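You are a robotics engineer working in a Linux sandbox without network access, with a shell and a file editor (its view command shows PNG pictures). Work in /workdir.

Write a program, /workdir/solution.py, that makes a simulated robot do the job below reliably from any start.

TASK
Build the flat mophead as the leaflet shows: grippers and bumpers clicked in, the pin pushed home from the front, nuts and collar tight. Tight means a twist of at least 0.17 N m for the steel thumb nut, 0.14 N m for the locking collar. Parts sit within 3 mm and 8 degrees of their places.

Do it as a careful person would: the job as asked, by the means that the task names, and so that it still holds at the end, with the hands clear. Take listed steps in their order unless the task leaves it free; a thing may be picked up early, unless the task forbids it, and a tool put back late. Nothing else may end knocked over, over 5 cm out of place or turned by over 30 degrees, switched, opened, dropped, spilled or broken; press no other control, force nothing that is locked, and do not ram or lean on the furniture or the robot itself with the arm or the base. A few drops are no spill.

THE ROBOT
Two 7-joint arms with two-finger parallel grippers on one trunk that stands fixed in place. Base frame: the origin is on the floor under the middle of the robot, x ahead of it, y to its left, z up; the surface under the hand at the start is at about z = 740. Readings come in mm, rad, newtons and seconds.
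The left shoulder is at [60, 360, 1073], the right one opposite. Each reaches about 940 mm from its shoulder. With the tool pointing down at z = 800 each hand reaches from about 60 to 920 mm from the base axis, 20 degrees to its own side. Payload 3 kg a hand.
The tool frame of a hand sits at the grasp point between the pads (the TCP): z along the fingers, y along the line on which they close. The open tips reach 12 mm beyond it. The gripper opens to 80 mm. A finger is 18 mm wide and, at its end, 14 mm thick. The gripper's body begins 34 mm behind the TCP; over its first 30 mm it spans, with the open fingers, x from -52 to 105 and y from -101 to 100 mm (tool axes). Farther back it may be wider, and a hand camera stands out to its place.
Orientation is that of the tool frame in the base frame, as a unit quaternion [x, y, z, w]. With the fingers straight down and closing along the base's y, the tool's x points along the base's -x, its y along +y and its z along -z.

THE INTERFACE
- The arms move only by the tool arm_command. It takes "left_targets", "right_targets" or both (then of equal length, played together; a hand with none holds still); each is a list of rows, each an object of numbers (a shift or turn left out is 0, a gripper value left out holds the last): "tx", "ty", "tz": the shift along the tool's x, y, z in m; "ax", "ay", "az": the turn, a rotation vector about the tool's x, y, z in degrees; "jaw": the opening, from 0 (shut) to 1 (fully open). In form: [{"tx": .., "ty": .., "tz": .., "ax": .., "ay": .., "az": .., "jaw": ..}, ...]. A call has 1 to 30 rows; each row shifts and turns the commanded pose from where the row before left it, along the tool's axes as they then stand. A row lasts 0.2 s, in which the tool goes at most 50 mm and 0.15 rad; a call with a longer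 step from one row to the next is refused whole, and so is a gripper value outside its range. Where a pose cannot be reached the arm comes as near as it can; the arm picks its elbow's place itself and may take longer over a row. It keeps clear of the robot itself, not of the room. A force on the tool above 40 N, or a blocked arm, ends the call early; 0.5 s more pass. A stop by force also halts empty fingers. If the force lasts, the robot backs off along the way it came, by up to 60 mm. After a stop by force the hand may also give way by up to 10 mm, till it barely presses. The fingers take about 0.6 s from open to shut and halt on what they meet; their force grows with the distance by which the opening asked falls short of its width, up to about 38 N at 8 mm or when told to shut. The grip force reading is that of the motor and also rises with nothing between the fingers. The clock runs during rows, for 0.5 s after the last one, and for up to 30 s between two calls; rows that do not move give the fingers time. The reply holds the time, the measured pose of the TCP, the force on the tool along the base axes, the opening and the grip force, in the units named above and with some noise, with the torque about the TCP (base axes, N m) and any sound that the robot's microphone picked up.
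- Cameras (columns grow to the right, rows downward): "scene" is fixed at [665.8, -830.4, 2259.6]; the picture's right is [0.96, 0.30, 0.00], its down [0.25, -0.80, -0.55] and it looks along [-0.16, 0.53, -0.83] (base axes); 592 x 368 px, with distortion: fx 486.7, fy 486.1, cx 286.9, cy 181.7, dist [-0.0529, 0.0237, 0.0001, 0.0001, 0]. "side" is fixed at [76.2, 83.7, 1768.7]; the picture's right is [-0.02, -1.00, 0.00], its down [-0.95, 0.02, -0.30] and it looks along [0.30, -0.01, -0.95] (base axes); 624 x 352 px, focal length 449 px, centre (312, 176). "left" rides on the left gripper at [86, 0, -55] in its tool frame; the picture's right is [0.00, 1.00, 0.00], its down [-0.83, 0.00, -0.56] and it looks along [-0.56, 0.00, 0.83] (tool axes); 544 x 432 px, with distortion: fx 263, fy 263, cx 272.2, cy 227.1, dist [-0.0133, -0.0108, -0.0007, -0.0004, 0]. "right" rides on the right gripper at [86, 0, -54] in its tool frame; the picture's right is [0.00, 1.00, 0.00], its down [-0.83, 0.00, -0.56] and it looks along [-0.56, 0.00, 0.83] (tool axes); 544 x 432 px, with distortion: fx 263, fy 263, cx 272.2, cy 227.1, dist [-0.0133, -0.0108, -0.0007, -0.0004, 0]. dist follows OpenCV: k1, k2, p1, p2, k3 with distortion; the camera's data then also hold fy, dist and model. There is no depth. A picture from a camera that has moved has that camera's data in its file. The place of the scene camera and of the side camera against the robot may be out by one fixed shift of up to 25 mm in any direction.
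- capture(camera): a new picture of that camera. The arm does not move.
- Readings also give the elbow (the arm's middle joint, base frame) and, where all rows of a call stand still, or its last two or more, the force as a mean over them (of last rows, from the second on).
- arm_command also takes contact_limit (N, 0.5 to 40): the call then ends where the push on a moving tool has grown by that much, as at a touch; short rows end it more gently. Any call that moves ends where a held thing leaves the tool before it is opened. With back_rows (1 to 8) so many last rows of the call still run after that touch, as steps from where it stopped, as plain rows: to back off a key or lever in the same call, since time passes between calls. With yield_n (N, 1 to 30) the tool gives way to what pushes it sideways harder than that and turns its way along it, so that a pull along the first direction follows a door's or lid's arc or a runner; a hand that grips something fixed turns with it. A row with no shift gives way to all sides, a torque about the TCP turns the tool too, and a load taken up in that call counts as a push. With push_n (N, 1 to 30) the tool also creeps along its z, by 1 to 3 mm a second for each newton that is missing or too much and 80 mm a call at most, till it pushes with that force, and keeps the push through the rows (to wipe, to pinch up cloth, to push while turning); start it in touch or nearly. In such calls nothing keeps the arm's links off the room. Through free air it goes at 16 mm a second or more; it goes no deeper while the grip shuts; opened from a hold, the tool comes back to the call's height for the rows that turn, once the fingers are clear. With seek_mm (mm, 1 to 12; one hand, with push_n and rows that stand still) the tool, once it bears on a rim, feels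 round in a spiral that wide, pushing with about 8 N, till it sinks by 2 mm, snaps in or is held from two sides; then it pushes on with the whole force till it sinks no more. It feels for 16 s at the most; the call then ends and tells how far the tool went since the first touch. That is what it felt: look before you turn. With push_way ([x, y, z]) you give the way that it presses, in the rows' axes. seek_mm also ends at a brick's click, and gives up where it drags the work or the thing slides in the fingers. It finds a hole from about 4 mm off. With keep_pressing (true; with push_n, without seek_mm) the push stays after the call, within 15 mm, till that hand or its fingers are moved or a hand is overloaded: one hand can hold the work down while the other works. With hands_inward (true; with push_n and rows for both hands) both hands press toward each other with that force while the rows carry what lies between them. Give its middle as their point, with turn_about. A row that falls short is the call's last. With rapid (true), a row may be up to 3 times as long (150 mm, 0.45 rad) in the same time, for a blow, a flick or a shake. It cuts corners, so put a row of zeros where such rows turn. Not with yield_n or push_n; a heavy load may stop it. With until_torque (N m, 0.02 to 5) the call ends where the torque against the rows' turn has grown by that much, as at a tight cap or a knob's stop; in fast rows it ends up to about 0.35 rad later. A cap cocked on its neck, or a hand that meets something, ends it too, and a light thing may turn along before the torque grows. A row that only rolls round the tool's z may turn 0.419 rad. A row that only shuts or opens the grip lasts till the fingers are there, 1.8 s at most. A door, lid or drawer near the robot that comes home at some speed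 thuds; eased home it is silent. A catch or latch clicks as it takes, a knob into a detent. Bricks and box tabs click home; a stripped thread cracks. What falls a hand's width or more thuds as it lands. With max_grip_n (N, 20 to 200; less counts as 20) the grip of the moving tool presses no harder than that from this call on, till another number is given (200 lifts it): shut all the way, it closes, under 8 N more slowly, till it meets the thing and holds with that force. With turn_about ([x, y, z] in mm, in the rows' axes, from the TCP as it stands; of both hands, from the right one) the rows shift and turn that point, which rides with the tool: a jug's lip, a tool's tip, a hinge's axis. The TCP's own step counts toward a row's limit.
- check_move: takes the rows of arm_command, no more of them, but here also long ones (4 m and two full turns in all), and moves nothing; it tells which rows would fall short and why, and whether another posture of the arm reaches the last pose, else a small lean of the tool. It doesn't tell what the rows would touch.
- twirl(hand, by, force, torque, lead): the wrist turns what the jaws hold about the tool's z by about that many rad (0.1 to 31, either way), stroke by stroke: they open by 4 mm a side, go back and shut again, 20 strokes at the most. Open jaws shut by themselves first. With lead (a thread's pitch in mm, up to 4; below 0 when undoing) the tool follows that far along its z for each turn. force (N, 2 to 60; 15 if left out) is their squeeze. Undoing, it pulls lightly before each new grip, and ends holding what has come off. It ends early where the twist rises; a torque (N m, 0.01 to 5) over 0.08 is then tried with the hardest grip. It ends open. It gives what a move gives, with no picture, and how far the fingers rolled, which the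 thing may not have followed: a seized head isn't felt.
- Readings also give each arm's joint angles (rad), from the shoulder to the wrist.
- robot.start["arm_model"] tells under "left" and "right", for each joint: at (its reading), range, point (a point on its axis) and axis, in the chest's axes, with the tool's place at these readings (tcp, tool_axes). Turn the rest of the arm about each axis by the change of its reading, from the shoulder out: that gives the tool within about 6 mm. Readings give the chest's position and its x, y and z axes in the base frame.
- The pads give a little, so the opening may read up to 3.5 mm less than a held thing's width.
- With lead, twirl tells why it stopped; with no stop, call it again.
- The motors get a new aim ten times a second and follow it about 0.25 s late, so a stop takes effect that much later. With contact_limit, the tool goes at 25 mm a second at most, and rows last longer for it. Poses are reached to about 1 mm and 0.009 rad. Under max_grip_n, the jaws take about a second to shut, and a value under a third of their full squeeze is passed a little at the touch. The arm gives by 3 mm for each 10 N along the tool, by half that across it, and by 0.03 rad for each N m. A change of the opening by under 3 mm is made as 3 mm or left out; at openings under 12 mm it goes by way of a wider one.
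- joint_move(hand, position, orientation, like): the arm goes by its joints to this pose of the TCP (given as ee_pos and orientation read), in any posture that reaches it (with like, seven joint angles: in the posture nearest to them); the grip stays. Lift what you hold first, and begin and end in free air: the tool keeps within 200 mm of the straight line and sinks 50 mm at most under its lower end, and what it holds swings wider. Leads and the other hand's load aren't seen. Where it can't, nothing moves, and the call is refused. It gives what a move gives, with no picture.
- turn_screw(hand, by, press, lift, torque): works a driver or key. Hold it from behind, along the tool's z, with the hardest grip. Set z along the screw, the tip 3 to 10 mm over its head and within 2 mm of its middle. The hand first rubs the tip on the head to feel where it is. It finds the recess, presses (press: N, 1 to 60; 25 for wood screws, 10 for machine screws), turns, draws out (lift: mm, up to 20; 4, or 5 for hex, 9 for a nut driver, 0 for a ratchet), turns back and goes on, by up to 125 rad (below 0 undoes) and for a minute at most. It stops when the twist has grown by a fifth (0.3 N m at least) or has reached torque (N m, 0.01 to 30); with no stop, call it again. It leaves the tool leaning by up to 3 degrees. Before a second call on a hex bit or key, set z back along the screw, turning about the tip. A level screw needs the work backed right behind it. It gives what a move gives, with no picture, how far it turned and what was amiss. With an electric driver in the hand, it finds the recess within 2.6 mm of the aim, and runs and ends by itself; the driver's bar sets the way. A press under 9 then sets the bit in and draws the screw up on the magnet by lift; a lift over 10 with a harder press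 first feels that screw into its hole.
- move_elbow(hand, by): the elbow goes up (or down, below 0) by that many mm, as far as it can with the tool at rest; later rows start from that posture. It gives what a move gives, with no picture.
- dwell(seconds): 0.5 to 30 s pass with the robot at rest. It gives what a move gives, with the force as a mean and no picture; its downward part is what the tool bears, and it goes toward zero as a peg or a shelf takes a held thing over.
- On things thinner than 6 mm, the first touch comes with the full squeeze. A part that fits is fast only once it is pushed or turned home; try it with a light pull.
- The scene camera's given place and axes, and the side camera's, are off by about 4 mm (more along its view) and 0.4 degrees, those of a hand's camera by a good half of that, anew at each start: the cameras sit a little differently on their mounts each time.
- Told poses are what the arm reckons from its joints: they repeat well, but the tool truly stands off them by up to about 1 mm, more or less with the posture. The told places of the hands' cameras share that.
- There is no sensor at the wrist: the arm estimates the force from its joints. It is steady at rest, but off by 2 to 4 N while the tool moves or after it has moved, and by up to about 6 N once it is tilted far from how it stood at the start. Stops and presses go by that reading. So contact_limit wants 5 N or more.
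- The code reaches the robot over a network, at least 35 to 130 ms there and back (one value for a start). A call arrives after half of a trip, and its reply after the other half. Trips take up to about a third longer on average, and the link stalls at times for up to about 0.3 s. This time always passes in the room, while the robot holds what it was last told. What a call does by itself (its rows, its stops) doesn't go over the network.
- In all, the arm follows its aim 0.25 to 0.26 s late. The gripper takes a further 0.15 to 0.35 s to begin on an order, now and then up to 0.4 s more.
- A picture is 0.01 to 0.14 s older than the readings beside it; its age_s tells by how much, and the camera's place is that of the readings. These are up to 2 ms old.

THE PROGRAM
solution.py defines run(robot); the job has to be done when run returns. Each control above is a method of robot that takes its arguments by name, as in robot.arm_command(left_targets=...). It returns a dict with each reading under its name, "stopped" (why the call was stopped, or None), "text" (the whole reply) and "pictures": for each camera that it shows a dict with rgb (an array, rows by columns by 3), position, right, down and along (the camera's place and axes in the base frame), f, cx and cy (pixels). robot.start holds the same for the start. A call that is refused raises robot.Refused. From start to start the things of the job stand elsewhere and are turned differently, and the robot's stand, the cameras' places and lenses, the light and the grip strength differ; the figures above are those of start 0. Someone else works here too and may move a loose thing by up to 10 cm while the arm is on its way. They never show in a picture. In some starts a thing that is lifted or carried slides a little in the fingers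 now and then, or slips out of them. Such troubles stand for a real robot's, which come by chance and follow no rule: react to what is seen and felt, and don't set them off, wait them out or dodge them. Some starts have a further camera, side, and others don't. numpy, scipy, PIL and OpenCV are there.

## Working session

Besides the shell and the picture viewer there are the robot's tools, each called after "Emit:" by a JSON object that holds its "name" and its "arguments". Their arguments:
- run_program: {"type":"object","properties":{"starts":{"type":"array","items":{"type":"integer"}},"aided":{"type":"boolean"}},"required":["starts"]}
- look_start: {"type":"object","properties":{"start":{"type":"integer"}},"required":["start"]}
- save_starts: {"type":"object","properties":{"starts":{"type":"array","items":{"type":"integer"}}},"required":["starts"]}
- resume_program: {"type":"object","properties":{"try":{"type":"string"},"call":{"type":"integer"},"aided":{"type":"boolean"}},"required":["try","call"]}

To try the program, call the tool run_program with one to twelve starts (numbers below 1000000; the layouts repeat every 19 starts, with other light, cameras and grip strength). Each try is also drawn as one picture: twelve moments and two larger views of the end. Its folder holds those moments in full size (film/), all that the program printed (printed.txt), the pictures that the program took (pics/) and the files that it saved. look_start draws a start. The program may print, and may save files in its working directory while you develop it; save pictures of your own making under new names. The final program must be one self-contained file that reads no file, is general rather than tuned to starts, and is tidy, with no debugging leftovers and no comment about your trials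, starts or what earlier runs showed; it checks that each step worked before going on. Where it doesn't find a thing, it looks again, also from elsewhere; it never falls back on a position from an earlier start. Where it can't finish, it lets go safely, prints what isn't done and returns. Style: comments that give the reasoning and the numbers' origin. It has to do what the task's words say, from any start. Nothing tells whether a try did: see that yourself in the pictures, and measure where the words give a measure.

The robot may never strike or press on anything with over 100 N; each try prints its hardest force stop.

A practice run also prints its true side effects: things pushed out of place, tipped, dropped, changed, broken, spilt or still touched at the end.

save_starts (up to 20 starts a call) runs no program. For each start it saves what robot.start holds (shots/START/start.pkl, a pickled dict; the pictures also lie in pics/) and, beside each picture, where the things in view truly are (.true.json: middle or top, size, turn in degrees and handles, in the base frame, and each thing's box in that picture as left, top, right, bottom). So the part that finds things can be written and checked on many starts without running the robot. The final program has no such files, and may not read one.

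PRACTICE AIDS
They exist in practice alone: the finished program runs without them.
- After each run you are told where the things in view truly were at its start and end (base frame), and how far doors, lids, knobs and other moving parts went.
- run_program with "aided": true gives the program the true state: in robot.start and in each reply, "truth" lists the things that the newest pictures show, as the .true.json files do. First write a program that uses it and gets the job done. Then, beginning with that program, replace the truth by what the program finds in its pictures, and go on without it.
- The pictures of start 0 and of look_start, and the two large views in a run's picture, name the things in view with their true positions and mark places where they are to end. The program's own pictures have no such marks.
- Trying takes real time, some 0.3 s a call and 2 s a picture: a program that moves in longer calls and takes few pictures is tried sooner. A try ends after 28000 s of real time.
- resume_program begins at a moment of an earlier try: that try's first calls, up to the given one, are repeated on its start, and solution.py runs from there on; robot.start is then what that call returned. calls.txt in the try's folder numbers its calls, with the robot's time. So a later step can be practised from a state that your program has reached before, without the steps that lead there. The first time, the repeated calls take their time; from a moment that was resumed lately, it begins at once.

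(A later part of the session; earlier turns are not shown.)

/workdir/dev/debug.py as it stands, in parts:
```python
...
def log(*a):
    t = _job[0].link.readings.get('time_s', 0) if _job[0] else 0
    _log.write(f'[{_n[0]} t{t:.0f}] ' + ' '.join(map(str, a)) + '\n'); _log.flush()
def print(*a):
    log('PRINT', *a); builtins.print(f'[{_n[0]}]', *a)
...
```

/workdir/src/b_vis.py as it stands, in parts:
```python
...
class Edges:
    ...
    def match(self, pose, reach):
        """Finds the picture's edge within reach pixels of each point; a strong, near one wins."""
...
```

```bash
cd /workdir && cat src/b_vis.py src/c_find.py
```

```text
# ---------------------------------------------------------------------------------------------
# Seeing: a shape's edges are laid over a picture and moved until they lie on its edges.
# ---------------------------------------------------------------------------------------------

TONES = ('table', 'grey', 'black', 'blue', 'green', 'yellow', 'red', 'other')
HIDDEN = -1


class View:
    """One picture with its camera. fix is the camera's true pose in the axes of the told one,
    and tint the table's colour in this camera."""

    def __init__(self, picture, fix=None, tint=None):
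        self.rgb = np.asarray(picture['rgb'])
        axes = np.array([picture['right'], picture['down'], picture['along']]).T
        self.told = Pose(picture['position'], Rotation.from_matrix(axes).as_matrix())
        self.camera = self.told if fix is None else self.told @ fix
        self.focal = np.array([picture['f'], picture.get('fy', picture['f'])], float)
        self.centre = np.array([picture['cx'], picture['cy']], float)
        self.dist = np.array(picture.get('dist', np.zeros(5)), float)
        self.size = np.array(self.rgb.shape[1::-1])
        self.tint = tint
        self.tool = None
        self.hand = []
        self._maps = {}

    def project(self, points):
        local = self.camera.inv(points)
        x, y = np.moveaxis(local[..., :2] / np.maximum(local[..., 2:], 1e-3), -1, 0)
        k1, k2, p1, p2, k3 = self.dist
        r2 = np.minimum(x * x + y * y, 2.5)     # the lens model folds back outside the picture
        gain = 1 + r2 * (k1 + r2 * (k2 + r2 * k3))
        bent = [x * gain + 2 * p1 * x * y + p2 * (r2 + 2 * x * x), y * gain + 2 * p2 * x * y + p1 * (r2 + 2 * y * y)]
        return np.stack(bent, -1) * self.focal + self.centre

    def rays(self, pixels):
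        flat = (np.asarray(pixels, float).reshape(-1, 1, 2) - self.centre) / self.focal
        flat = cv2.undistortPoints(flat, np.eye(3), self.dist).reshape(-1, 2)
        return np.c_[flat, np.ones(len(flat))] @ self.camera.R.T

    def at_height(self, pixels, z):
        rays = self.rays(pixels)
        return self.camera.p + rays * ((z - self.camera.p[2]) / np.minimum(rays[:, 2:], -1e-3))

    def shows(self, points, others=(), margin=1.0):
        """Which points lie in the picture, hidden neither by the fingers nor by the other things."""
        pixels = self.project(points)
        seen = ((pixels > 4) & (pixels < self.size - 5)).all(-1)
        for solids, pose, grow in self.hand + [(solids, pose, margin) for solids, pose in others]:
            if seen.any():
                eye = pose.inv(self.camera.p)
                seen[seen] = first_hit(solids, eye, pose.inv(points[seen]) - eye, grow)[0] > 1
        return seen

    def map(self, name):
        """Lab colours; or blueness, greenness and brightness as logarithms; or each pixel's index in
        TONES; or a measure that rises into things of one tone whatever the light."""
        if name not in self._maps:
            if name == 'lab':
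                lab = cv2.cvtColor(self.rgb.astype(np.float32) / 255, cv2.COLOR_RGB2Lab)
                self._maps[name] = cv2.GaussianBlur(lab, (0, 0), 0.6)
            elif name == 'log':
                r, g, b = cv2.split(np.log(cv2.GaussianBlur(self.rgb.astype(np.float32), (0, 0), 1.0) + 4))
                self._maps[name] = np.stack([b - r, g - r, (r + g + b) / 3], -1)
            elif name == 'tones':
                # The beige top varies by 0.03 in blueness, and metal is bluer by 0.1 to 0.3.
                # Shadows darken the top by 0.5, and black plastic is darker by 1 or more.
                blue, green, light = np.moveaxis(self.map('log') - self.tint, -1, 0)
                tests = {'blue': (blue > 0.6) & (green < 0.6 * blue), 'green': (green > 0.2) & (green > 0.6 * blue),
                         'yellow': (blue < -0.6) & (green > 0.35 * blue), 'red': green < -0.35, 'black': light < -0.9,
                         'grey': blue > 0.085, 'table': blue > -0.15}
                self._maps[name] = np.select(list(tests.values()), [TONES.index(t) for t in tests], TONES.index('other'))
            else:
                r, g, b = cv2.split(cv2.GaussianBlur(self.rgb.astype(np.float32), (0, 0), 0.7))
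                total = r + g + b + 20
                self._maps.update(black=-0.35 * np.log(total), blue=(b - r) / total, yellow=(g - b) / total,
                                  green=1.3 * (g - r) / total, red=(r - g) / total)
        return self._maps[name]

    def sample(self, name, pixels):
        at = np.asarray(pixels, np.float32)
        return cv2.remap(self.map(name), at[..., 0], at[..., 1], cv2.INTER_LINEAR, borderMode=cv2.BORDER_REPLICATE)


class Edges:
    """Points on edges of a shape, with their normals in a view. side is +1 where the tone lies
    along the normal, -1 where it lies against it and 0 where the contrast may go either way."""

    def __init__(self, view, points, normals, tones, side):
        self.view, self.points, self.normals, self.tones, self.side = view, points, normals, tones, side

    @classmethod
    def of(cls, view, shape, pose, others=(), spacing=3.5):
        """The edges that the view should show, about spacing pixels apart."""
        eye = pose.inv(view.camera.p)
        drawn = [solid for solid in shape if solid.drawn]
        outlines = [solid.outline(eye, spacing * norm(eye) / view.focal[0]) for solid in drawn]
        points, tangents = (np.vstack(column) for column in zip(*outlines))
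        tones = np.concatenate([[solid.tone] * len(line[0]) for solid, line in zip(drawn, outlines)])
        pixels = view.project(pose(points))
        along = view.project(pose(points + tangents * 0.5)) - pixels
        length = np.linalg.norm(along, axis=1)
        keep = view.shows(pose(points), others) & (first_hit(shape, eye, points - eye, -0.06)[0] > 1)
        keep &= length > 0.1 * view.focal[0] / np.linalg.norm(points - eye, axis=1)     # not seen end-on
        points, tones, pixels = points[keep], tones[keep], pixels[keep]
        normals = (along[keep] / length[keep, None])[:, ::-1] * [1, -1]
        side = np.zeros(len(points))
        names = np.array([solid.tone for solid in shape])
        for sign in SIDES if len(points) else ():
            depth, which = first_hit(shape, eye, view.rays(pixels + sign * 0.7 * normals) @ pose.R)
            side += sign * (np.isfinite(depth) & (names[which] == tones))
        # Of coloured solids only the silhouette is sure to show; bare metal shows its creases too.
        either = np.isin(tones, ('grey', 'hole'))
        side[either] = 0
        keep = either | (side != 0)
        return cls(view, points[keep], normals[keep], tones[keep], side[keep])

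    def strength(self, pose, offsets):
        """How much the picture looks like this edge, at offsets (half a pixel apart) along each normal."""
        wider = np.r_[offsets[0] - np.arange(4, 0, -1) / 2, offsets, offsets[-1] + np.arange(1, 5) / 2]
        grid = self.view.project(pose(self.points))[:, None] + wider[None, :, None] * self.normals[:, None]
        lab = self.view.sample('lab', grid)
        strength = np.linalg.norm(lab[:, 5:-3] - lab[:, 3:-5], axis=2)
        for tone in set(self.tones[self.side != 0]):
            rows = (self.tones == tone) & (self.side != 0)
            tint = self.view.sample(tone, grid[rows])
            strength[rows] *= np.clip((tint[:, 8:] - tint[:, :-8]) * self.side[rows, None] / 0.08, 0, 1)
        return strength

    def match(self, pose, reach):
        """Finds the picture's edge within reach pixels of each point; a strong, near one wins."""
        offsets = np.arange(-reach, reach + 0.1, 0.5)
        strength = self.strength(pose, offsets)
        peaks = np.zeros_like(strength)
        inner = strength[:, 1:-1]
        peaks[:, 1:-1] = np.where((inner >= strength[:, :-2]) & (inner > strength[:, 2:]), inner, 0)
        best = (np.sqrt(peaks) * np.exp(-0.75 * (offsets / reach) ** 2)).argmax(1).clip(1, len(offsets) - 2)
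        rows = np.arange(len(best))
        a, b, c = (strength[rows, best + k] for k in (-1, 0, 1))
        offset = offsets[best] + np.clip(0.25 * (a - c) / np.minimum(a - 2 * b + c, -1e-6), -0.25, 0.25)
        self.found = self.view.project(pose(self.points)) + offset[:, None] * self.normals
        self.weight = np.clip((peaks[rows, best] - 0.8) / 2.5, 0, 1)    # grain makes steps of under 1

    def misses(self, pose):
        return ((self.view.project(pose(self.points)) - self.found) * self.normals).sum(1)


class Fit:
    """A pose found in pictures. count edge points should show, and share of them were met within a pixel."""

    def __init__(self, pose, share=0.0, edges=()):
        self.pose, self.share, self.edges = pose, share, edges
        self.count = sum(len(e.points) for e in edges)


def fit_edges(edges_at, pose, slack, reaches=(6, 4, 2.5, 2)):
    """Robust least squares on the pose. slack is how far it may be off, in its own six freedoms."""
    slack = np.array(slack, float) + 1e-4
    start, nudge = pose, np.zeros(6)
    for reach in reaches:
        edges = [e for e in edges_at(pose) if len(e.points)]
        if sum(len(e.points) for e in edges) < 8:
            return Fit(pose)
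        for e in edges:
            e.match(pose, reach)

        def misses(by):
            return np.concatenate([e.misses(start.nudged(by)) for e in edges])

        base = misses(nudge)
        slope = np.stack([(misses(nudge + 0.01 * axis) - base) / 0.01 for axis in np.eye(6)], 1)
        trust = np.concatenate([e.weight for e in edges])
        step = np.zeros(6)
        for _ in range(8):
            # Neighbouring points err alike, so each counts as if it were good to 0.8 pixel only.
            weight = trust / (1 + ((base + slope @ step) / (reach / 4)) ** 2) ** 1.5 / 0.8 ** 2
            normal = slope.T @ (slope * weight[:, None]) + np.diag(slack ** -2)
            step = -np.linalg.solve(normal, slope.T @ (weight * base) + nudge / slack ** 2)
        nudge = nudge + step
        pose = start.nudged(nudge)
    met = np.minimum(2 * trust, 1) * (np.abs(base + slope @ step) < 1)
    return Fit(pose, float(met.mean()), edges)


def fit_shape(views, shape, pose, slack, others=(), reaches=(6, 4, 2.5, 2)):
    return fit_edges(lambda at: [Edges.of(view, shape, at, others) for view in views], pose, slack, reaches)


def fit_widely(views, shape, pose, slack, others=()):
    """Highlights on bare metal can trap a fit, so a poor one is tried again from starts round it."""
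    best = fit_shape(views, shape, pose, slack, others, (8, 5, 3, 2))
    steps = [sign * step for step in np.diag(slack) if step.max() >= 2 for sign in SIDES]
    for step in steps * 2:
        if best.share < 0.75:
            fit = fit_shape(views, shape, best.pose.nudged(step), slack, others, (5, 3, 2, 2))
            best = fit if fit.share > best.share + 0.05 else best
    return best


def camera_fix(view, width):
    """The camera's true place on its mount, from the two black pads, whose place in the tool is known.

    The told turn of the camera is good to 0.25 degrees, which matters little so near by.
    """
    points, inward = [], []
    for s in SIDES:
        y, z = s * (width / 2 + np.linspace(2, 7.5, 8)), np.linspace(-3, 8, 14)
        points += [np.c_[0 * y + 8.5, y, 0 * y + 10.15], np.c_[0 * y - 8.5, y, 0 * y - 5.15],
                   np.c_[0 * z + 8.5, 0 * z + s * (width / 2 + 9.5), z]]
        inward += [[0, 0, -1]] * 8 + [[0, 0, 1]] * 8 + [[0, -s, 0]] * 14
    points, inward = np.vstack(points), np.array(inward, float)
    tangents = np.cross(inward, [1, 0, 0])

    def edges_at(pose):
        pixels = view.project(pose(points))
        normals = (view.project(pose(points + tangents)) - pixels)[:, ::-1] * [1, -1]
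        normals /= np.linalg.norm(normals, axis=1)[:, None]
        side = np.sign(((view.project(pose(points + inward)) - pixels) * normals).sum(1))
        return [Edges(view, points, normals, np.array(['black'] * len(points)), side)]

    slack = (6, 6, 6, 0, 0, 0.3)
    starts = [view.tool.moved(view.camera.R @ shift) for shift in itertools.product((-2.5, 2.5), (-2.5, 2.5), (-4, 4))]
    best = max((fit_edges(edges_at, start, slack, (10, 6, 3, 2)) for start in starts), key=lambda fit: fit.share)
    best = fit_edges(edges_at, best.pose, slack, (2, 2))
    return view.told.inv @ view.tool @ best.pose.inv @ view.camera, best.share


# ---------------------------------------------------------------------------------------------
# Finding: blobs of a part's tone tell where to try its shape, and its edges tell if it is there.
# ---------------------------------------------------------------------------------------------

CELL = 2.5
XS, YS = np.arange(200, 1020, CELL), np.arange(-640, 680, CELL)     # all that the arms can reach


class Search:
    """The tones of some views, in which what is already accounted for is marked as hidden."""

    def __init__(self, views):
        self.views, self.known = views, []
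        self.rays = [view.rays(mesh(*(np.arange(0, n, 2) for n in view.size))) for view in views]
        self.tones = [view.map('tones').astype(np.int8) for view in views]
        for k, view in enumerate(views):
            # Beyond 62 degrees from plumb, the least height throws a thing far out of place.
            flat = -self.rays[k][:, 2] < 0.47 * np.linalg.norm(self.rays[k], axis=1)
            self.tones[k][self._spread(k, flat) | self.silhouette(k, *view.hand[0][:2], 3)] = HIDDEN
            self.tones[k][[0, -1]] = self.tones[k][:, [0, -1]] = HIDDEN

    def _spread(self, k, marks):
        width, height = self.views[k].size
        return marks.reshape((width + 1) // 2, -1).T.repeat(2, 0).repeat(2, 1)[:height, :width]

    def silhouette(self, k, shape, pose, grow):
        camera, rays = self.views[k].camera.p, self.rays[k]
        eye = pose.inv(camera)
        points = np.vstack([solid.outline(eye, 20)[0] for solid in shape])
        middle, radius = pose(points.mean(0)) - camera, np.linalg.norm(points - points.mean(0), axis=1).max() + grow + 10
        near = np.linalg.norm(np.cross(rays, middle), axis=1) < radius * np.linalg.norm(rays, axis=1)
        near[near] = np.isfinite(first_hit(shape, eye, rays[near] @ pose.R, grow)[0])
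        return self._spread(k, near)

    def explain(self, shape, pose, grow=3.0, only=TONES):
        self.known.append((shape, pose))
        for k, tones in enumerate(self.tones):
            tones[self.silhouette(k, shape, pose, grow) & np.isin(tones, [TONES.index(t) for t in only])] = HIDDEN

    def at(self, k, pixels):
        column, row = np.moveaxis(np.clip(pixels + 0.5, 0, self.views[k].size - 1).astype(int), -1, 0)
        return self.tones[k][row, column]

    def plan(self, tones, height):
        """For each cell of a level grid: the share of the views that show one of the tones there."""
        points = mesh(XS, YS, [TABLE + height])
        seen = np.array([self.at(k, view.project(points)) for k, view in enumerate(self.views)])
        hits = np.isin(seen, [TONES.index(t) for t in tones]).sum(0)
        return (hits / np.maximum((seen != HIDDEN).sum(0), 1)).reshape(len(XS), -1).astype(np.float32)

    def table_edges(self):
        """The x of the table's front edge, the y of its right and left edge, and how much darker
        it is beyond these two. The edges are the strongest long steps of brightness."""
        points, light = mesh(XS, YS, [TABLE]), []
        for k, view in enumerate(self.views):
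            pixels = view.project(points).reshape(len(XS), -1, 2)
            light.append(np.ma.array(view.sample('log', pixels)[..., 2], mask=self.at(k, pixels) == HIDDEN))
        light = np.ma.stack(light)
        middle = light[:, (XS > 480) & (XS < 780)]
        ahead = np.ma.median(abs(light[:, 4:] - light[:, :-4]), 0)[:, np.abs(YS) < 350].filled(0)
        aside = np.ma.median(abs(middle[..., 4:] - middle[..., :-4]), 0).filled(0)
        front = XS[2:-2][(np.percentile(ahead, 25, axis=1) * (XS[2:-2] < 600)).argmax()]
        edges = {s: YS[2:-2][(np.percentile(aside, 25, axis=0) * (s * YS[2:-2] > 250)).argmax()] for s in SIDES}

        def brightness(y):
            return np.ma.median(middle[..., np.abs(YS - y) < 15])

        return front, edges, {s: brightness(y - s * 30) - brightness(y + s * 45) for s, y in edges.items()}

    def blobs(self, tones, within, least):
        """The cells of each patch of the tones that has least mm2 or more, the largest first."""
        mask = cv2.morphologyEx(((self.plan(tones, 10) > 0.45) & within).astype(np.uint8), cv2.MORPH_OPEN, np.ones((2, 2)))
        count, names = cv2.connectedComponents(mask)
        blobs = [np.argwhere(names == n) * CELL + (XS[0], YS[0]) for n in range(1, count)]
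        return sorted((blob for blob in blobs if len(blob) * CELL ** 2 >= least), key=len, reverse=True)

    def slide(self, points, tones, reach, step):
        """The level shift that lays most of the points on their tones, and the share that it does."""
        shifts = mesh(*[np.arange(-reach, reach + 0.1, step)] * 2, [0])
        middle, hits, seen = points.mean(0), 0, 0
        for k, view in enumerate(self.views):
            pixels = view.project(points)
            if (self.at(k, pixels) != HIDDEN).any():
                under = self.at(k, pixels + (view.project(middle + shifts) - view.project(middle))[:, None])
                # A hidden point speaks neither for a place nor against it.
                hits, seen = hits + ((under == tones) + 0.3 * (under == HIDDEN)).sum(1), seen + len(points)
        score = hits / max(seen, 1) - 1e-4 * np.linalg.norm(shifts, axis=1)
        return shifts[score.argmax()], score.max()

    def likeness(self, shape, pose):
        """How the shape's silhouette and the patch of its tones overlap, from 0 to 1."""
        own = [TONES.index(solid.tone) for solid in shape if solid.tone in TONES]
        both = either = 0
        for k, tones in enumerate(self.tones):
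            inside = self.silhouette(k, shape, pose, 0) & (tones != HIDDEN)
            if inside.any():
                toned = np.isin(tones, own) & self.silhouette(k, shape, pose, 6)
                both, either = both + (inside & toned).sum(), either + (inside | toned).sum()
        return both / max(either, 100)

    def near(self, spot, count=4):
        """The views that show a spot from the least distance."""
        views = [view for view in self.views if view.shows(np.array([spot]))[0]]
        return sorted(views, key=lambda view: norm(view.camera.p - spot))[:count]

    def identify(self, kind, blob, rests):
        """The best fit of a part in one of its resting poses on a blob, with its likeness."""
        shape, spot = SHAPES[kind], (*blob.mean(0), TABLE)
        reach = np.clip(np.ptp(blob, axis=0).max() / 2, 9, 36) // 3 * 3
        trials = []
        for rest, yaws in rests:
            points, tones = skin(shape, rest, 5)
            points, tones = points[tones != 'hole'], np.array([TONES.index(t) for t in tones[tones != 'hole']])
            thin = max(1, len(points) // 120)
            for yaw in yaws:
                place = level(*spot, yaw)
                shift, score = self.slide(place(points[::thin]), tones[::thin], reach, 3)
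                trials.append((score, place.moved(shift), rest, points, tones))
        # Tones alone can't tell a shaft from the grey plate under it, so the edges rank the trials.
        views, best = self.near(np.add(spot, (0, 0, 10))) or self.views, max(trial[0] for trial in trials)
        trials = [trial for trial in trials if trial[0] > (0.5 if kind == 'pin' else 0.8) * best]
        trials.sort(key=lambda trial: -trial[0] / 2 - fit_shape(views[:2], shape, trial[1] @ trial[2], (3, 3, 1, 0, 0, 3), (), (3,)).share)
        fits = []
        for _, place, rest, points, tones in trials[:TRIALS[kind]]:
            pose = place.moved(self.slide(place(points), tones, 4.5, 1.5)[0]) @ rest
            fits.append(fit_shape(views, shape, pose, slack_at_rest(kind, pose, 3, 10), self.known, (5, 3, 2, 2)))
        if not fits:
            return Fit(level(*spot)), 0.0
        best = max(fits, key=lambda fit: fit.share + 0.25 * bore_shows(views, kind, fit.pose))
        if kind == 'socket' and not upright(best.pose):
            best = fit_widely(views, shape, best.pose, slack_at_rest(kind, best.pose, 4, 8), self.known)
        return best, self.likeness(shape, best.pose)

    def bar(self, taken, length, behind, yaws, closed):
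        """The place of a long patch in the plan: length by behind, bare in front and at the ends,
        and bare at the back if it is closed. Its origin is in the middle of its front edge."""
        offsets = np.arange(-100, 101) * CELL
        trials = []
        for yaw in yaws:
            u, v, _ = level(0, 0, 0, yaw).inv(mesh(offsets, offsets, [0])).T.reshape(3, len(offsets), -1)
            along, deep = np.abs(u) < length / 2, (v > 0) & (v < behind)
            ends = (np.abs(u) < length / 2 + 20) & ~along & deep
            sides = along & ~deep & (v > -12) & (v < behind + 12 * closed)
            kernel = (along & deep) / (along & deep).sum() - 0.7 * sides / sides.sum() - 0.3 * ends / ends.sum()
            _, score, _, (j, i) = cv2.minMaxLoc(cv2.filter2D(taken, -1, kernel, borderType=cv2.BORDER_CONSTANT))
            trials.append((score, level(XS[i], YS[j], TABLE, yaw)))
        return max(trials, key=lambda trial: trial[0])


def rests_of(kind):
    """The ways in which a part lies, each with the turns about the vertical that tell it apart."""
    def every(step, period=360):
        return np.arange(0, period, step)

    if kind == 'pin':
        # On the table its tip dips by 6 degrees; on the pin rest, or half on it, it lies higher.
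        return [(Pose((8, 0, z), rot('y', dip)), every(15)) for z, dip in ((7.2, 6), (11, 0), (8, -6), (11, 14))]
    rests = [(Pose(), {'gripper': [0], 'nut': [0], 'collar': [0], 'clamp': every(10)}.get(kind, every(10, 180)))]
    if kind == 'socket':
        rests += [(Pose((-48, 0, z), rot('y', lean) @ rot('z', roll)), every(15))
                  for z, lean in ((15.7, 90), (8, 75)) for roll in every(45, 180)]
    return rests


TRIALS = {'gripper': 1, 'nut': 1, 'collar': 1, 'bumper': 2, 'fork': 3, 'clamp': 6, 'socket': 16, 'pin': 6}


def upright(pose):
    return pose.R[2, 2] > np.cos(np.radians(20))


def slack_at_rest(kind, pose, shift, turn):
    """How far a fit may move a part that lies on the table, in the part's own freedoms."""
    if kind == 'pin':
        return shift, shift, 1.5, 0, 4, turn
    if not upright(pose):
        return shift, shift, shift, turn, turn, 2 * turn
    return shift, shift, 1, 0, 0, turn * (kind not in ROUND)


def bore_shows(views, kind, pose):
    """Nuts and clamps are told from other grey things by a dark bore: 1 if it shows, 0 if not."""
    if kind not in ('nut', 'clamp'):
        return 1.0
    bore = SHAPES[kind][-1]
    angles = spaced(0, 2 * np.pi, 0.6)
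    ring = np.c_[np.cos(angles), np.sin(angles), 0 * angles]
    darker = []
    for view in views:
        inner, outer = (view.sample('log', view.project(pose((*bore.at, bore.span[1]) + radius * ring))[None])[0, :, 2]
                        for radius in (1.0, bore.radius + 3.5))
        darker.append(np.median(outer) - inner.mean())
    return float(np.clip(np.median(darker) / 0.4, 0, 1))
```

```bash
cd /workdir && mkdir -p keep/src_038 && cp src/*.py keep/src_038/ && cat dev/z2.py dev/z3.py dev/lib.py dev/w2.py dev/y9.py
```

```text
exec(open('/workdir/dev/lib.py').read())
r='38/118'; B=bench_of(r,440); seat=PARTS['socket'].seats[0]; seat=[s for k,s in B.built if k=='socket'][0]
ims=[]
for ns,fr in (((468,),level(608.2,27.1,740,-88.9)),((494,),level(621.8,25.8,740,-85.1)),(None,level(621.8,25.8,740,-85.1))):
    vs=[runview(r,n) for n in ns] if ns else [runview(r,int(f[-8:-4])) for f in sorted(glob.glob(rundir(r)+'/v05[2-4]*.pkl')) if 'survey' in runview(r,int(f[-8:-4])).who]
    if not ns: vs=sorted([v for v in vs if v.shows(fr.p[None])[0]],key=lambda v:norm(v.camera.p-fr.p))[:4]
    fits=[fit_widely(vs,SHAPES['socket'],fr@Pose((x,0,z),rot('y',-l)),(3,1,3,1,5,1),[(B.assembly(seat),fr)]) for x in(10,16) for z in (38,44) for l in (72,80)]
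    f=max(fits,key=lambda f:f.share); d=fr.inv@f.pose; print(d.p,turn_of(d.R),round(f.share,2),f.count,[round(x.share,2) for x in fits])
    f0=fit_shape(vs,SHAPES['socket'],fr@seat,(3,3,1,1,1,1),[(B.assembly(seat),fr)]); print('  standing',round(f0.share,2),f0.count)
    ims.append(overlay(vs[0],[f],380))
tile(ims,3)
for d in sorted(glob.glob('/workdir/runs/03[68]_*')):
    rr=d.split('/')[-1].replace('_start','/'); F=pickle.load(open(d+'/fits.pkl','rb'))
    f=[f for f in F if f[1]=='frame' and 'aim<insert_pin' in f[2]][0]; v=runview(rr,f[0]); fr=Pose(f[3],f[4]); fr=level(*fr.p[:2],740,fr.yaw)
    o=[(B.assembly(seat),fr)]
    a=fit_shape([v],SHAPES['socket'],fr@seat,(3,3,1,1,1,1),o)
    b=[fit_shape([v],SHAPES['socket'],fr@level(0,0,0,y)@Pose((14,0,42),rot('y',-74)),(3,1,3,1,5,1),o) for y in (0,180)]
    print(rr[1:],round(a.share,2),a.count,[round(x.share,2) for x in b],end='; ')
exec(open('/workdir/dev/lib.py').read())
_id=Search.identify
def ident(self,kind,blob,rests):
    f,l=_id(self,kind,blob,rests)
    if kind=='socket': print('   ',len(blob),f.pose,turn_of(f.pose.R).round(),round(f.share,2),round(l,2))
    return f,l
Search.identify=ident
for r in sys.argv[1].split(','):
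    ns=surveys_of(r)[0]; print(r); B=Bench(); B.survey(survey_views(r,ns))
import sys,glob,pickle,os,json
for _f in sorted(glob.glob('/workdir/src/[a-w]_*.py')): exec(compile(open(_f).read(),_f,'exec'))
def overlay(v,fits,size=330,pad=12,name='',box=None):
    items=[(e,f.pose) for f in fits for e in f.edges if e.view is v]
    if box is None:
        px=np.vstack([v.project(P(e.points)) for e,P in items]) if items else np.array([[0,0],v.size])
        lo=np.maximum(px.min(0)-pad,0).astype(int); hi=np.minimum(px.max(0)+pad,v.size).astype(int)
    else: lo,hi=np.array(box[:2]),np.array(box[2:])
    scale=size/max(hi-lo)
    im=(255*(v.rgb[lo[1]:hi[1],lo[0]:hi[0],::-1]/255.)**0.7).astype(np.uint8)
    im=cv2.resize(im,None,fx=scale,fy=scale,interpolation=cv2.INTER_CUBIC)
    for e,P in items:
        for p,w in zip(v.project(P(e.points)),e.weight*(np.abs(e.misses(P))<1)):
            q=(p-lo+0.5)*scale-0.5; cv2.circle(im,tuple((q*4).round().astype(int)),4,(0,255,0) if w>0.3 else (0,0,255),-1,cv2.LINE_AA,2)
    im=cv2.rotate(im,cv2.ROTATE_180); o=np.zeros((size+2,size+2,3),np.uint8); o[:im.shape[0],:im.shape[1]]=im
    cv2.putText(o,name,(3,12),0,0.45,(255,255,255),1)
    return o
def tile(ims,cols,out='/workdir/pics/m1.png'):
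    ims=list(ims)
    while len(ims)%cols: ims.append(ims[0]*0)
    cv2.imwrite(out,np.vstack([np.hstack(ims[i:i+cols]) for i in range(0,len(ims),cols)]))
class FakeRobot:
    def __init__(s,i): s.start=pickle.load(open(f'/workdir/shots/{i}/start.pkl','rb'))
np.set_printoptions(precision=2, suppress=True, linewidth=200)
def loadv(f):
    rgb,p,R,focal,centre,dist,tp,tR=pickle.load(open(f,'rb'))
    v=View(dict(rgb=rgb,position=p,right=R[:,0],down=R[:,1],along=R[:,2],f=focal[0],fy=focal[1],cx=centre[0],cy=centre[1],dist=dist))
    v.tool=Pose(tp,tR); return v
def crops(files,box=(172,230,372,400),size=420,cols=3,gamma=0.7):
    ims=[]
    for f in files:
        v=loadv(f); im=(255*(v.rgb[box[1]:box[3],box[0]:box[2],::-1]/255.)**gamma).astype(np.uint8)
        s=size/im.shape[1]; im=cv2.rotate(cv2.resize(im,None,fx=s,fy=s,interpolation=cv2.INTER_CUBIC),cv2.ROTATE_180)
        cv2.putText(im,os.path.basename(f)[:-4],(3,12),0,0.45,(255,255,255),1); ims.append(im)
    tile(ims,cols)
KIND = {'bare mop frame': 'frame', 'cloth gripper': 'gripper', 'end bumper': 'bumper', 'swivel fork': 'fork', 'saddle clamp': 'clamp',
        'steel thumb nut': 'nut', 'pole socket': 'socket', 'pivot pin': 'pin', 'locking collar': 'collar'}
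def survey_of(i):
    d=glob.glob(f'/workdir/runs/02[678]_start{i+19}')[0]
    vs=[loadv(f) for f in sorted(glob.glob(d+'/v*.pkl'))]
    for v in vs: v.hand=[(fingers(80),v.tool,1.5)]
    return vs,pickle.load(open(d+'/truth.pkl','rb'))
def tint_of(vs):
    Q=mesh(np.arange(330,700,8),np.arange(-400,400,8),[740])
    return np.median(np.vstack([v.sample('log',v.project(Q[v.shows(Q)])[None])[0] for v in vs]),0)
def tinted(i):
    vs,T=survey_of(i)
    for grp in (vs[:4],vs[4:]):
        t=tint_of(grp)
        for v in grp: v.tint=t
    return vs,T
def bench_of(i,n=None):
    d=pickle.load(open(f'/tmp/bench{i}.pkl' if n is None else f'{rundir(i)}/bench{n:04d}.pkl','rb')); B=Bench(); B.built=[(k,PARTS[k].seats[j]) for k,j in d.get('built',[])]; B.top,B.walls=d['top'],d['walls']
    B.frame=Thing('frame',Pose(*d['frame']),B.assembly(),0); B.loose=[Thing(k,Pose(p,R)) for k,p,R in d['loose']]
    B.fixed=[Thing('leaflet',Pose(*d['leaf']),pad=8)]+[Thing('clutter',Pose(p,R),[Box((-h[0],h[0]),(-h[1],h[1]),(0,22))]) for p,R,h in d['clutter'] if all(norm((p-t.pose.p)[:2])>15 for t in B.loose if t.kind=='collar')]
    return B
def rundir(r):
    a,_,b=str(r).partition('/'); return glob.glob(f'/workdir/runs/{int(a):03d}_start{b or "*"}')[0]
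def runview(r,n):
    rgb,p,R,focal,centre,dist,tp,tR,w,tint,name,k,who=pickle.load(open(f'{rundir(r)}/v{n:04d}.pkl','rb'))
    v=View(dict(rgb=cv2.imdecode(rgb,1),position=p,right=R[:,0],down=R[:,1],along=R[:,2],f=focal[0],fy=focal[1],cx=centre[0],cy=centre[1],dist=dist),tint=tint)
    v.tool=Pose(tp,tR); v.hand=[(fingers(w),v.tool,1.5)]; v.who=who; v.name=name; v.w=w; return v
def runtruth(r,n,kind=None):
    T=pickle.load(open(f'{rundir(r)}/truth{n:04d}.pkl','rb')); return [t for t in T if kind is None or KIND.get(t['name'],t['name'])==kind]
def zoom(v,box,size=420,marks=(),name='',gamma=0.7):
    lo,hi=np.array(box[:2]),np.array(box[2:]); scale=size/max(hi-lo)
    im=(255*(v.rgb[lo[1]:hi[1],lo[0]:hi[0],::-1]/255.)**gamma).astype(np.uint8)
    im=cv2.resize(im,None,fx=scale,fy=scale,interpolation=cv2.INTER_CUBIC)
    for px,ws in marks:
        for p,w in zip(px,ws):
            q=(p-lo+0.5)*scale-0.5; cv2.circle(im,tuple((q*4).round().astype(int)),4,(0,255,0) if w>0.3 else (0,0,255),-1,cv2.LINE_AA,2)
    im=cv2.rotate(im,cv2.ROTATE_180); o=np.zeros((size+2,size+2,3),np.uint8); o[:im.shape[0],:im.shape[1]]=im
    cv2.putText(o,name,(3,12),0,0.45,(255,255,255),1); return o
def surveys_of(r):
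    out=[]; cur=[]
    for f in sorted(glob.glob(rundir(r)+'/v0*.pkl')):
        n=int(f[-8:-4]); who=pickle.load(open(f,'rb'))[-1]
        if who.startswith('survey'):
            cur.append(n)
            if len(cur)==8: out.append(cur); cur=[]
    return out
def survey_views(r,ns):
    """The first survey's pictures were saved before the calibration."""
    vs=[runview(r,n) for n in ns]
    if vs[0].tint is None:
        for grp in (vs[:4],vs[4:]):
            a=Arm.__new__(Arm); a.link=None; a.name=grp[0].name
            class L: readings={a.name+'_grip_width':grp[0].w}
            a.link=L; a.calibrate(grp)
    return vs
exec(open('/workdir/dev/lib.py').read())
import time
def tilt_of(P): return round(np.degrees(np.arcsin(-P.R[2,0])))
def tell(p):
    off=norm(p.grip((0,0,6))[:2])
    return f'{p.thing.kind[:2]}{p.arm.name[0].upper()}{p.cost:.0f}'+(f'/t{tilt_of(p.start@p.grip)}' if tilt_of(p.start@p.grip) else '')+(f'/o{off:.0f}' if off>9 else '')+('/w' if p.width>50 else '')
for i in eval(sys.argv[1]):
    B=bench_of(i); link=Link(FakeRobot(i)); arms=[Arm(link,n) for n in('left','right')]; P=Planner(B,arms); t0=time.time(); out=[]
    r=P.freeing_pin()
    if r: out.append('FREE:'+tell(r)+f'->{r.place.p[0]:.0f},{r.place.p[1]:.0f}'); r.thing.move(r.place)
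    for kind,part in PARTS.items():
        for _ in part.seats:
            moved=[]
            for _ in range(4):
                p=P.next_move(kind,moved)
                if not p or p.seat is not None: break
                out.append('RELAY:'+tell(p)+f'->{p.place.p[0]:.0f},{p.place.p[1]:.0f}'); p.thing.move(p.place); moved.append(p.thing)
            if not p: out.append(f'{kind}:NONE'); B.loose.remove([t for t in B.loose if t.kind==kind][0]); B.set_built(B.built+[(kind,B.open_seats(kind)[0])]); continue
            out.append(tell(p))
            B.loose.remove(p.thing); B.set_built(B.built+[(kind,p.seat)])
    print(i,round(time.time()-t0),' '.join(out),flush=True)
exec(open('/workdir/dev/lib.py').read())
r='38/118'; B=bench_of(r,440); link=Link(FakeRobot(4)); arms=[Arm(link,x) for x in('left','right')]; P=Planner(B,arms); arm=arms[1]
a=downward((475.8,-177.6,804.8),45.1,-40.3); b=downward((514.9,23.9,870),-178.7,-47.1)
f=arm.solve(a); l=arm.solve(b,flipped=True); print(f,l)
pin=[t for t in B.loose if t.kind=='pin'][0]; B.loose.remove(pin)
inh=PIN_HOLD.inv; pts=inh(skin(SHAPES['pin'],Pose(),5)[0]); boxes=hand(14)+[Box(*zip(pts.min(0),pts.max(0)))]
for s in np.linspace(0,1,11):
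    j=f+s*(l-f); t=arm.forward(j)[0]; print(round(s,1),t,B.rooms(t,boxes,enough=80).min().round(),round(B.arm_room(arm,j)),t(inh((32,0,0))))
```

```bash
cd /workdir && python3 - <<'E'
import glob,re,collections
import numpy as np
vals=[]
for f in sorted(glob.glob('runs/03[3-8]_*/log.txt')):
    by=collections.defaultdict(list)
    for l in open(f):
        m=re.match(r'\[(\d+) .*FIT refit_part<push_pin_home\S* pin .*share ([\d.]+) n (\d+)',l)
        if m: by[int(m.group(1))].append(float(m.group(2)))
    for n,v in by.items(): vals.append((max(v),f.split('/')[1],n))
vals.sort(); print(len(vals), vals[:12], np.percentile([v[0] for v in vals],[5,25,50]))
E
```

```text
140 [(0.09, '038_start118', 506), (0.1, '038_start118', 500), (0.11, '038_start118', 494), (0.11, '038_start118', 512), (0.76, '036_start114', 424), (0.78, '035_start59', 526), (0.78, '038_start117', 542), (0.78, '038_start124', 450), (0.8, '035_start60', 506), (0.82, '035_start57', 581), (0.82, '036_start114', 484), (0.82, '036_start69', 487)] [0.78 0.91 0.95]
```

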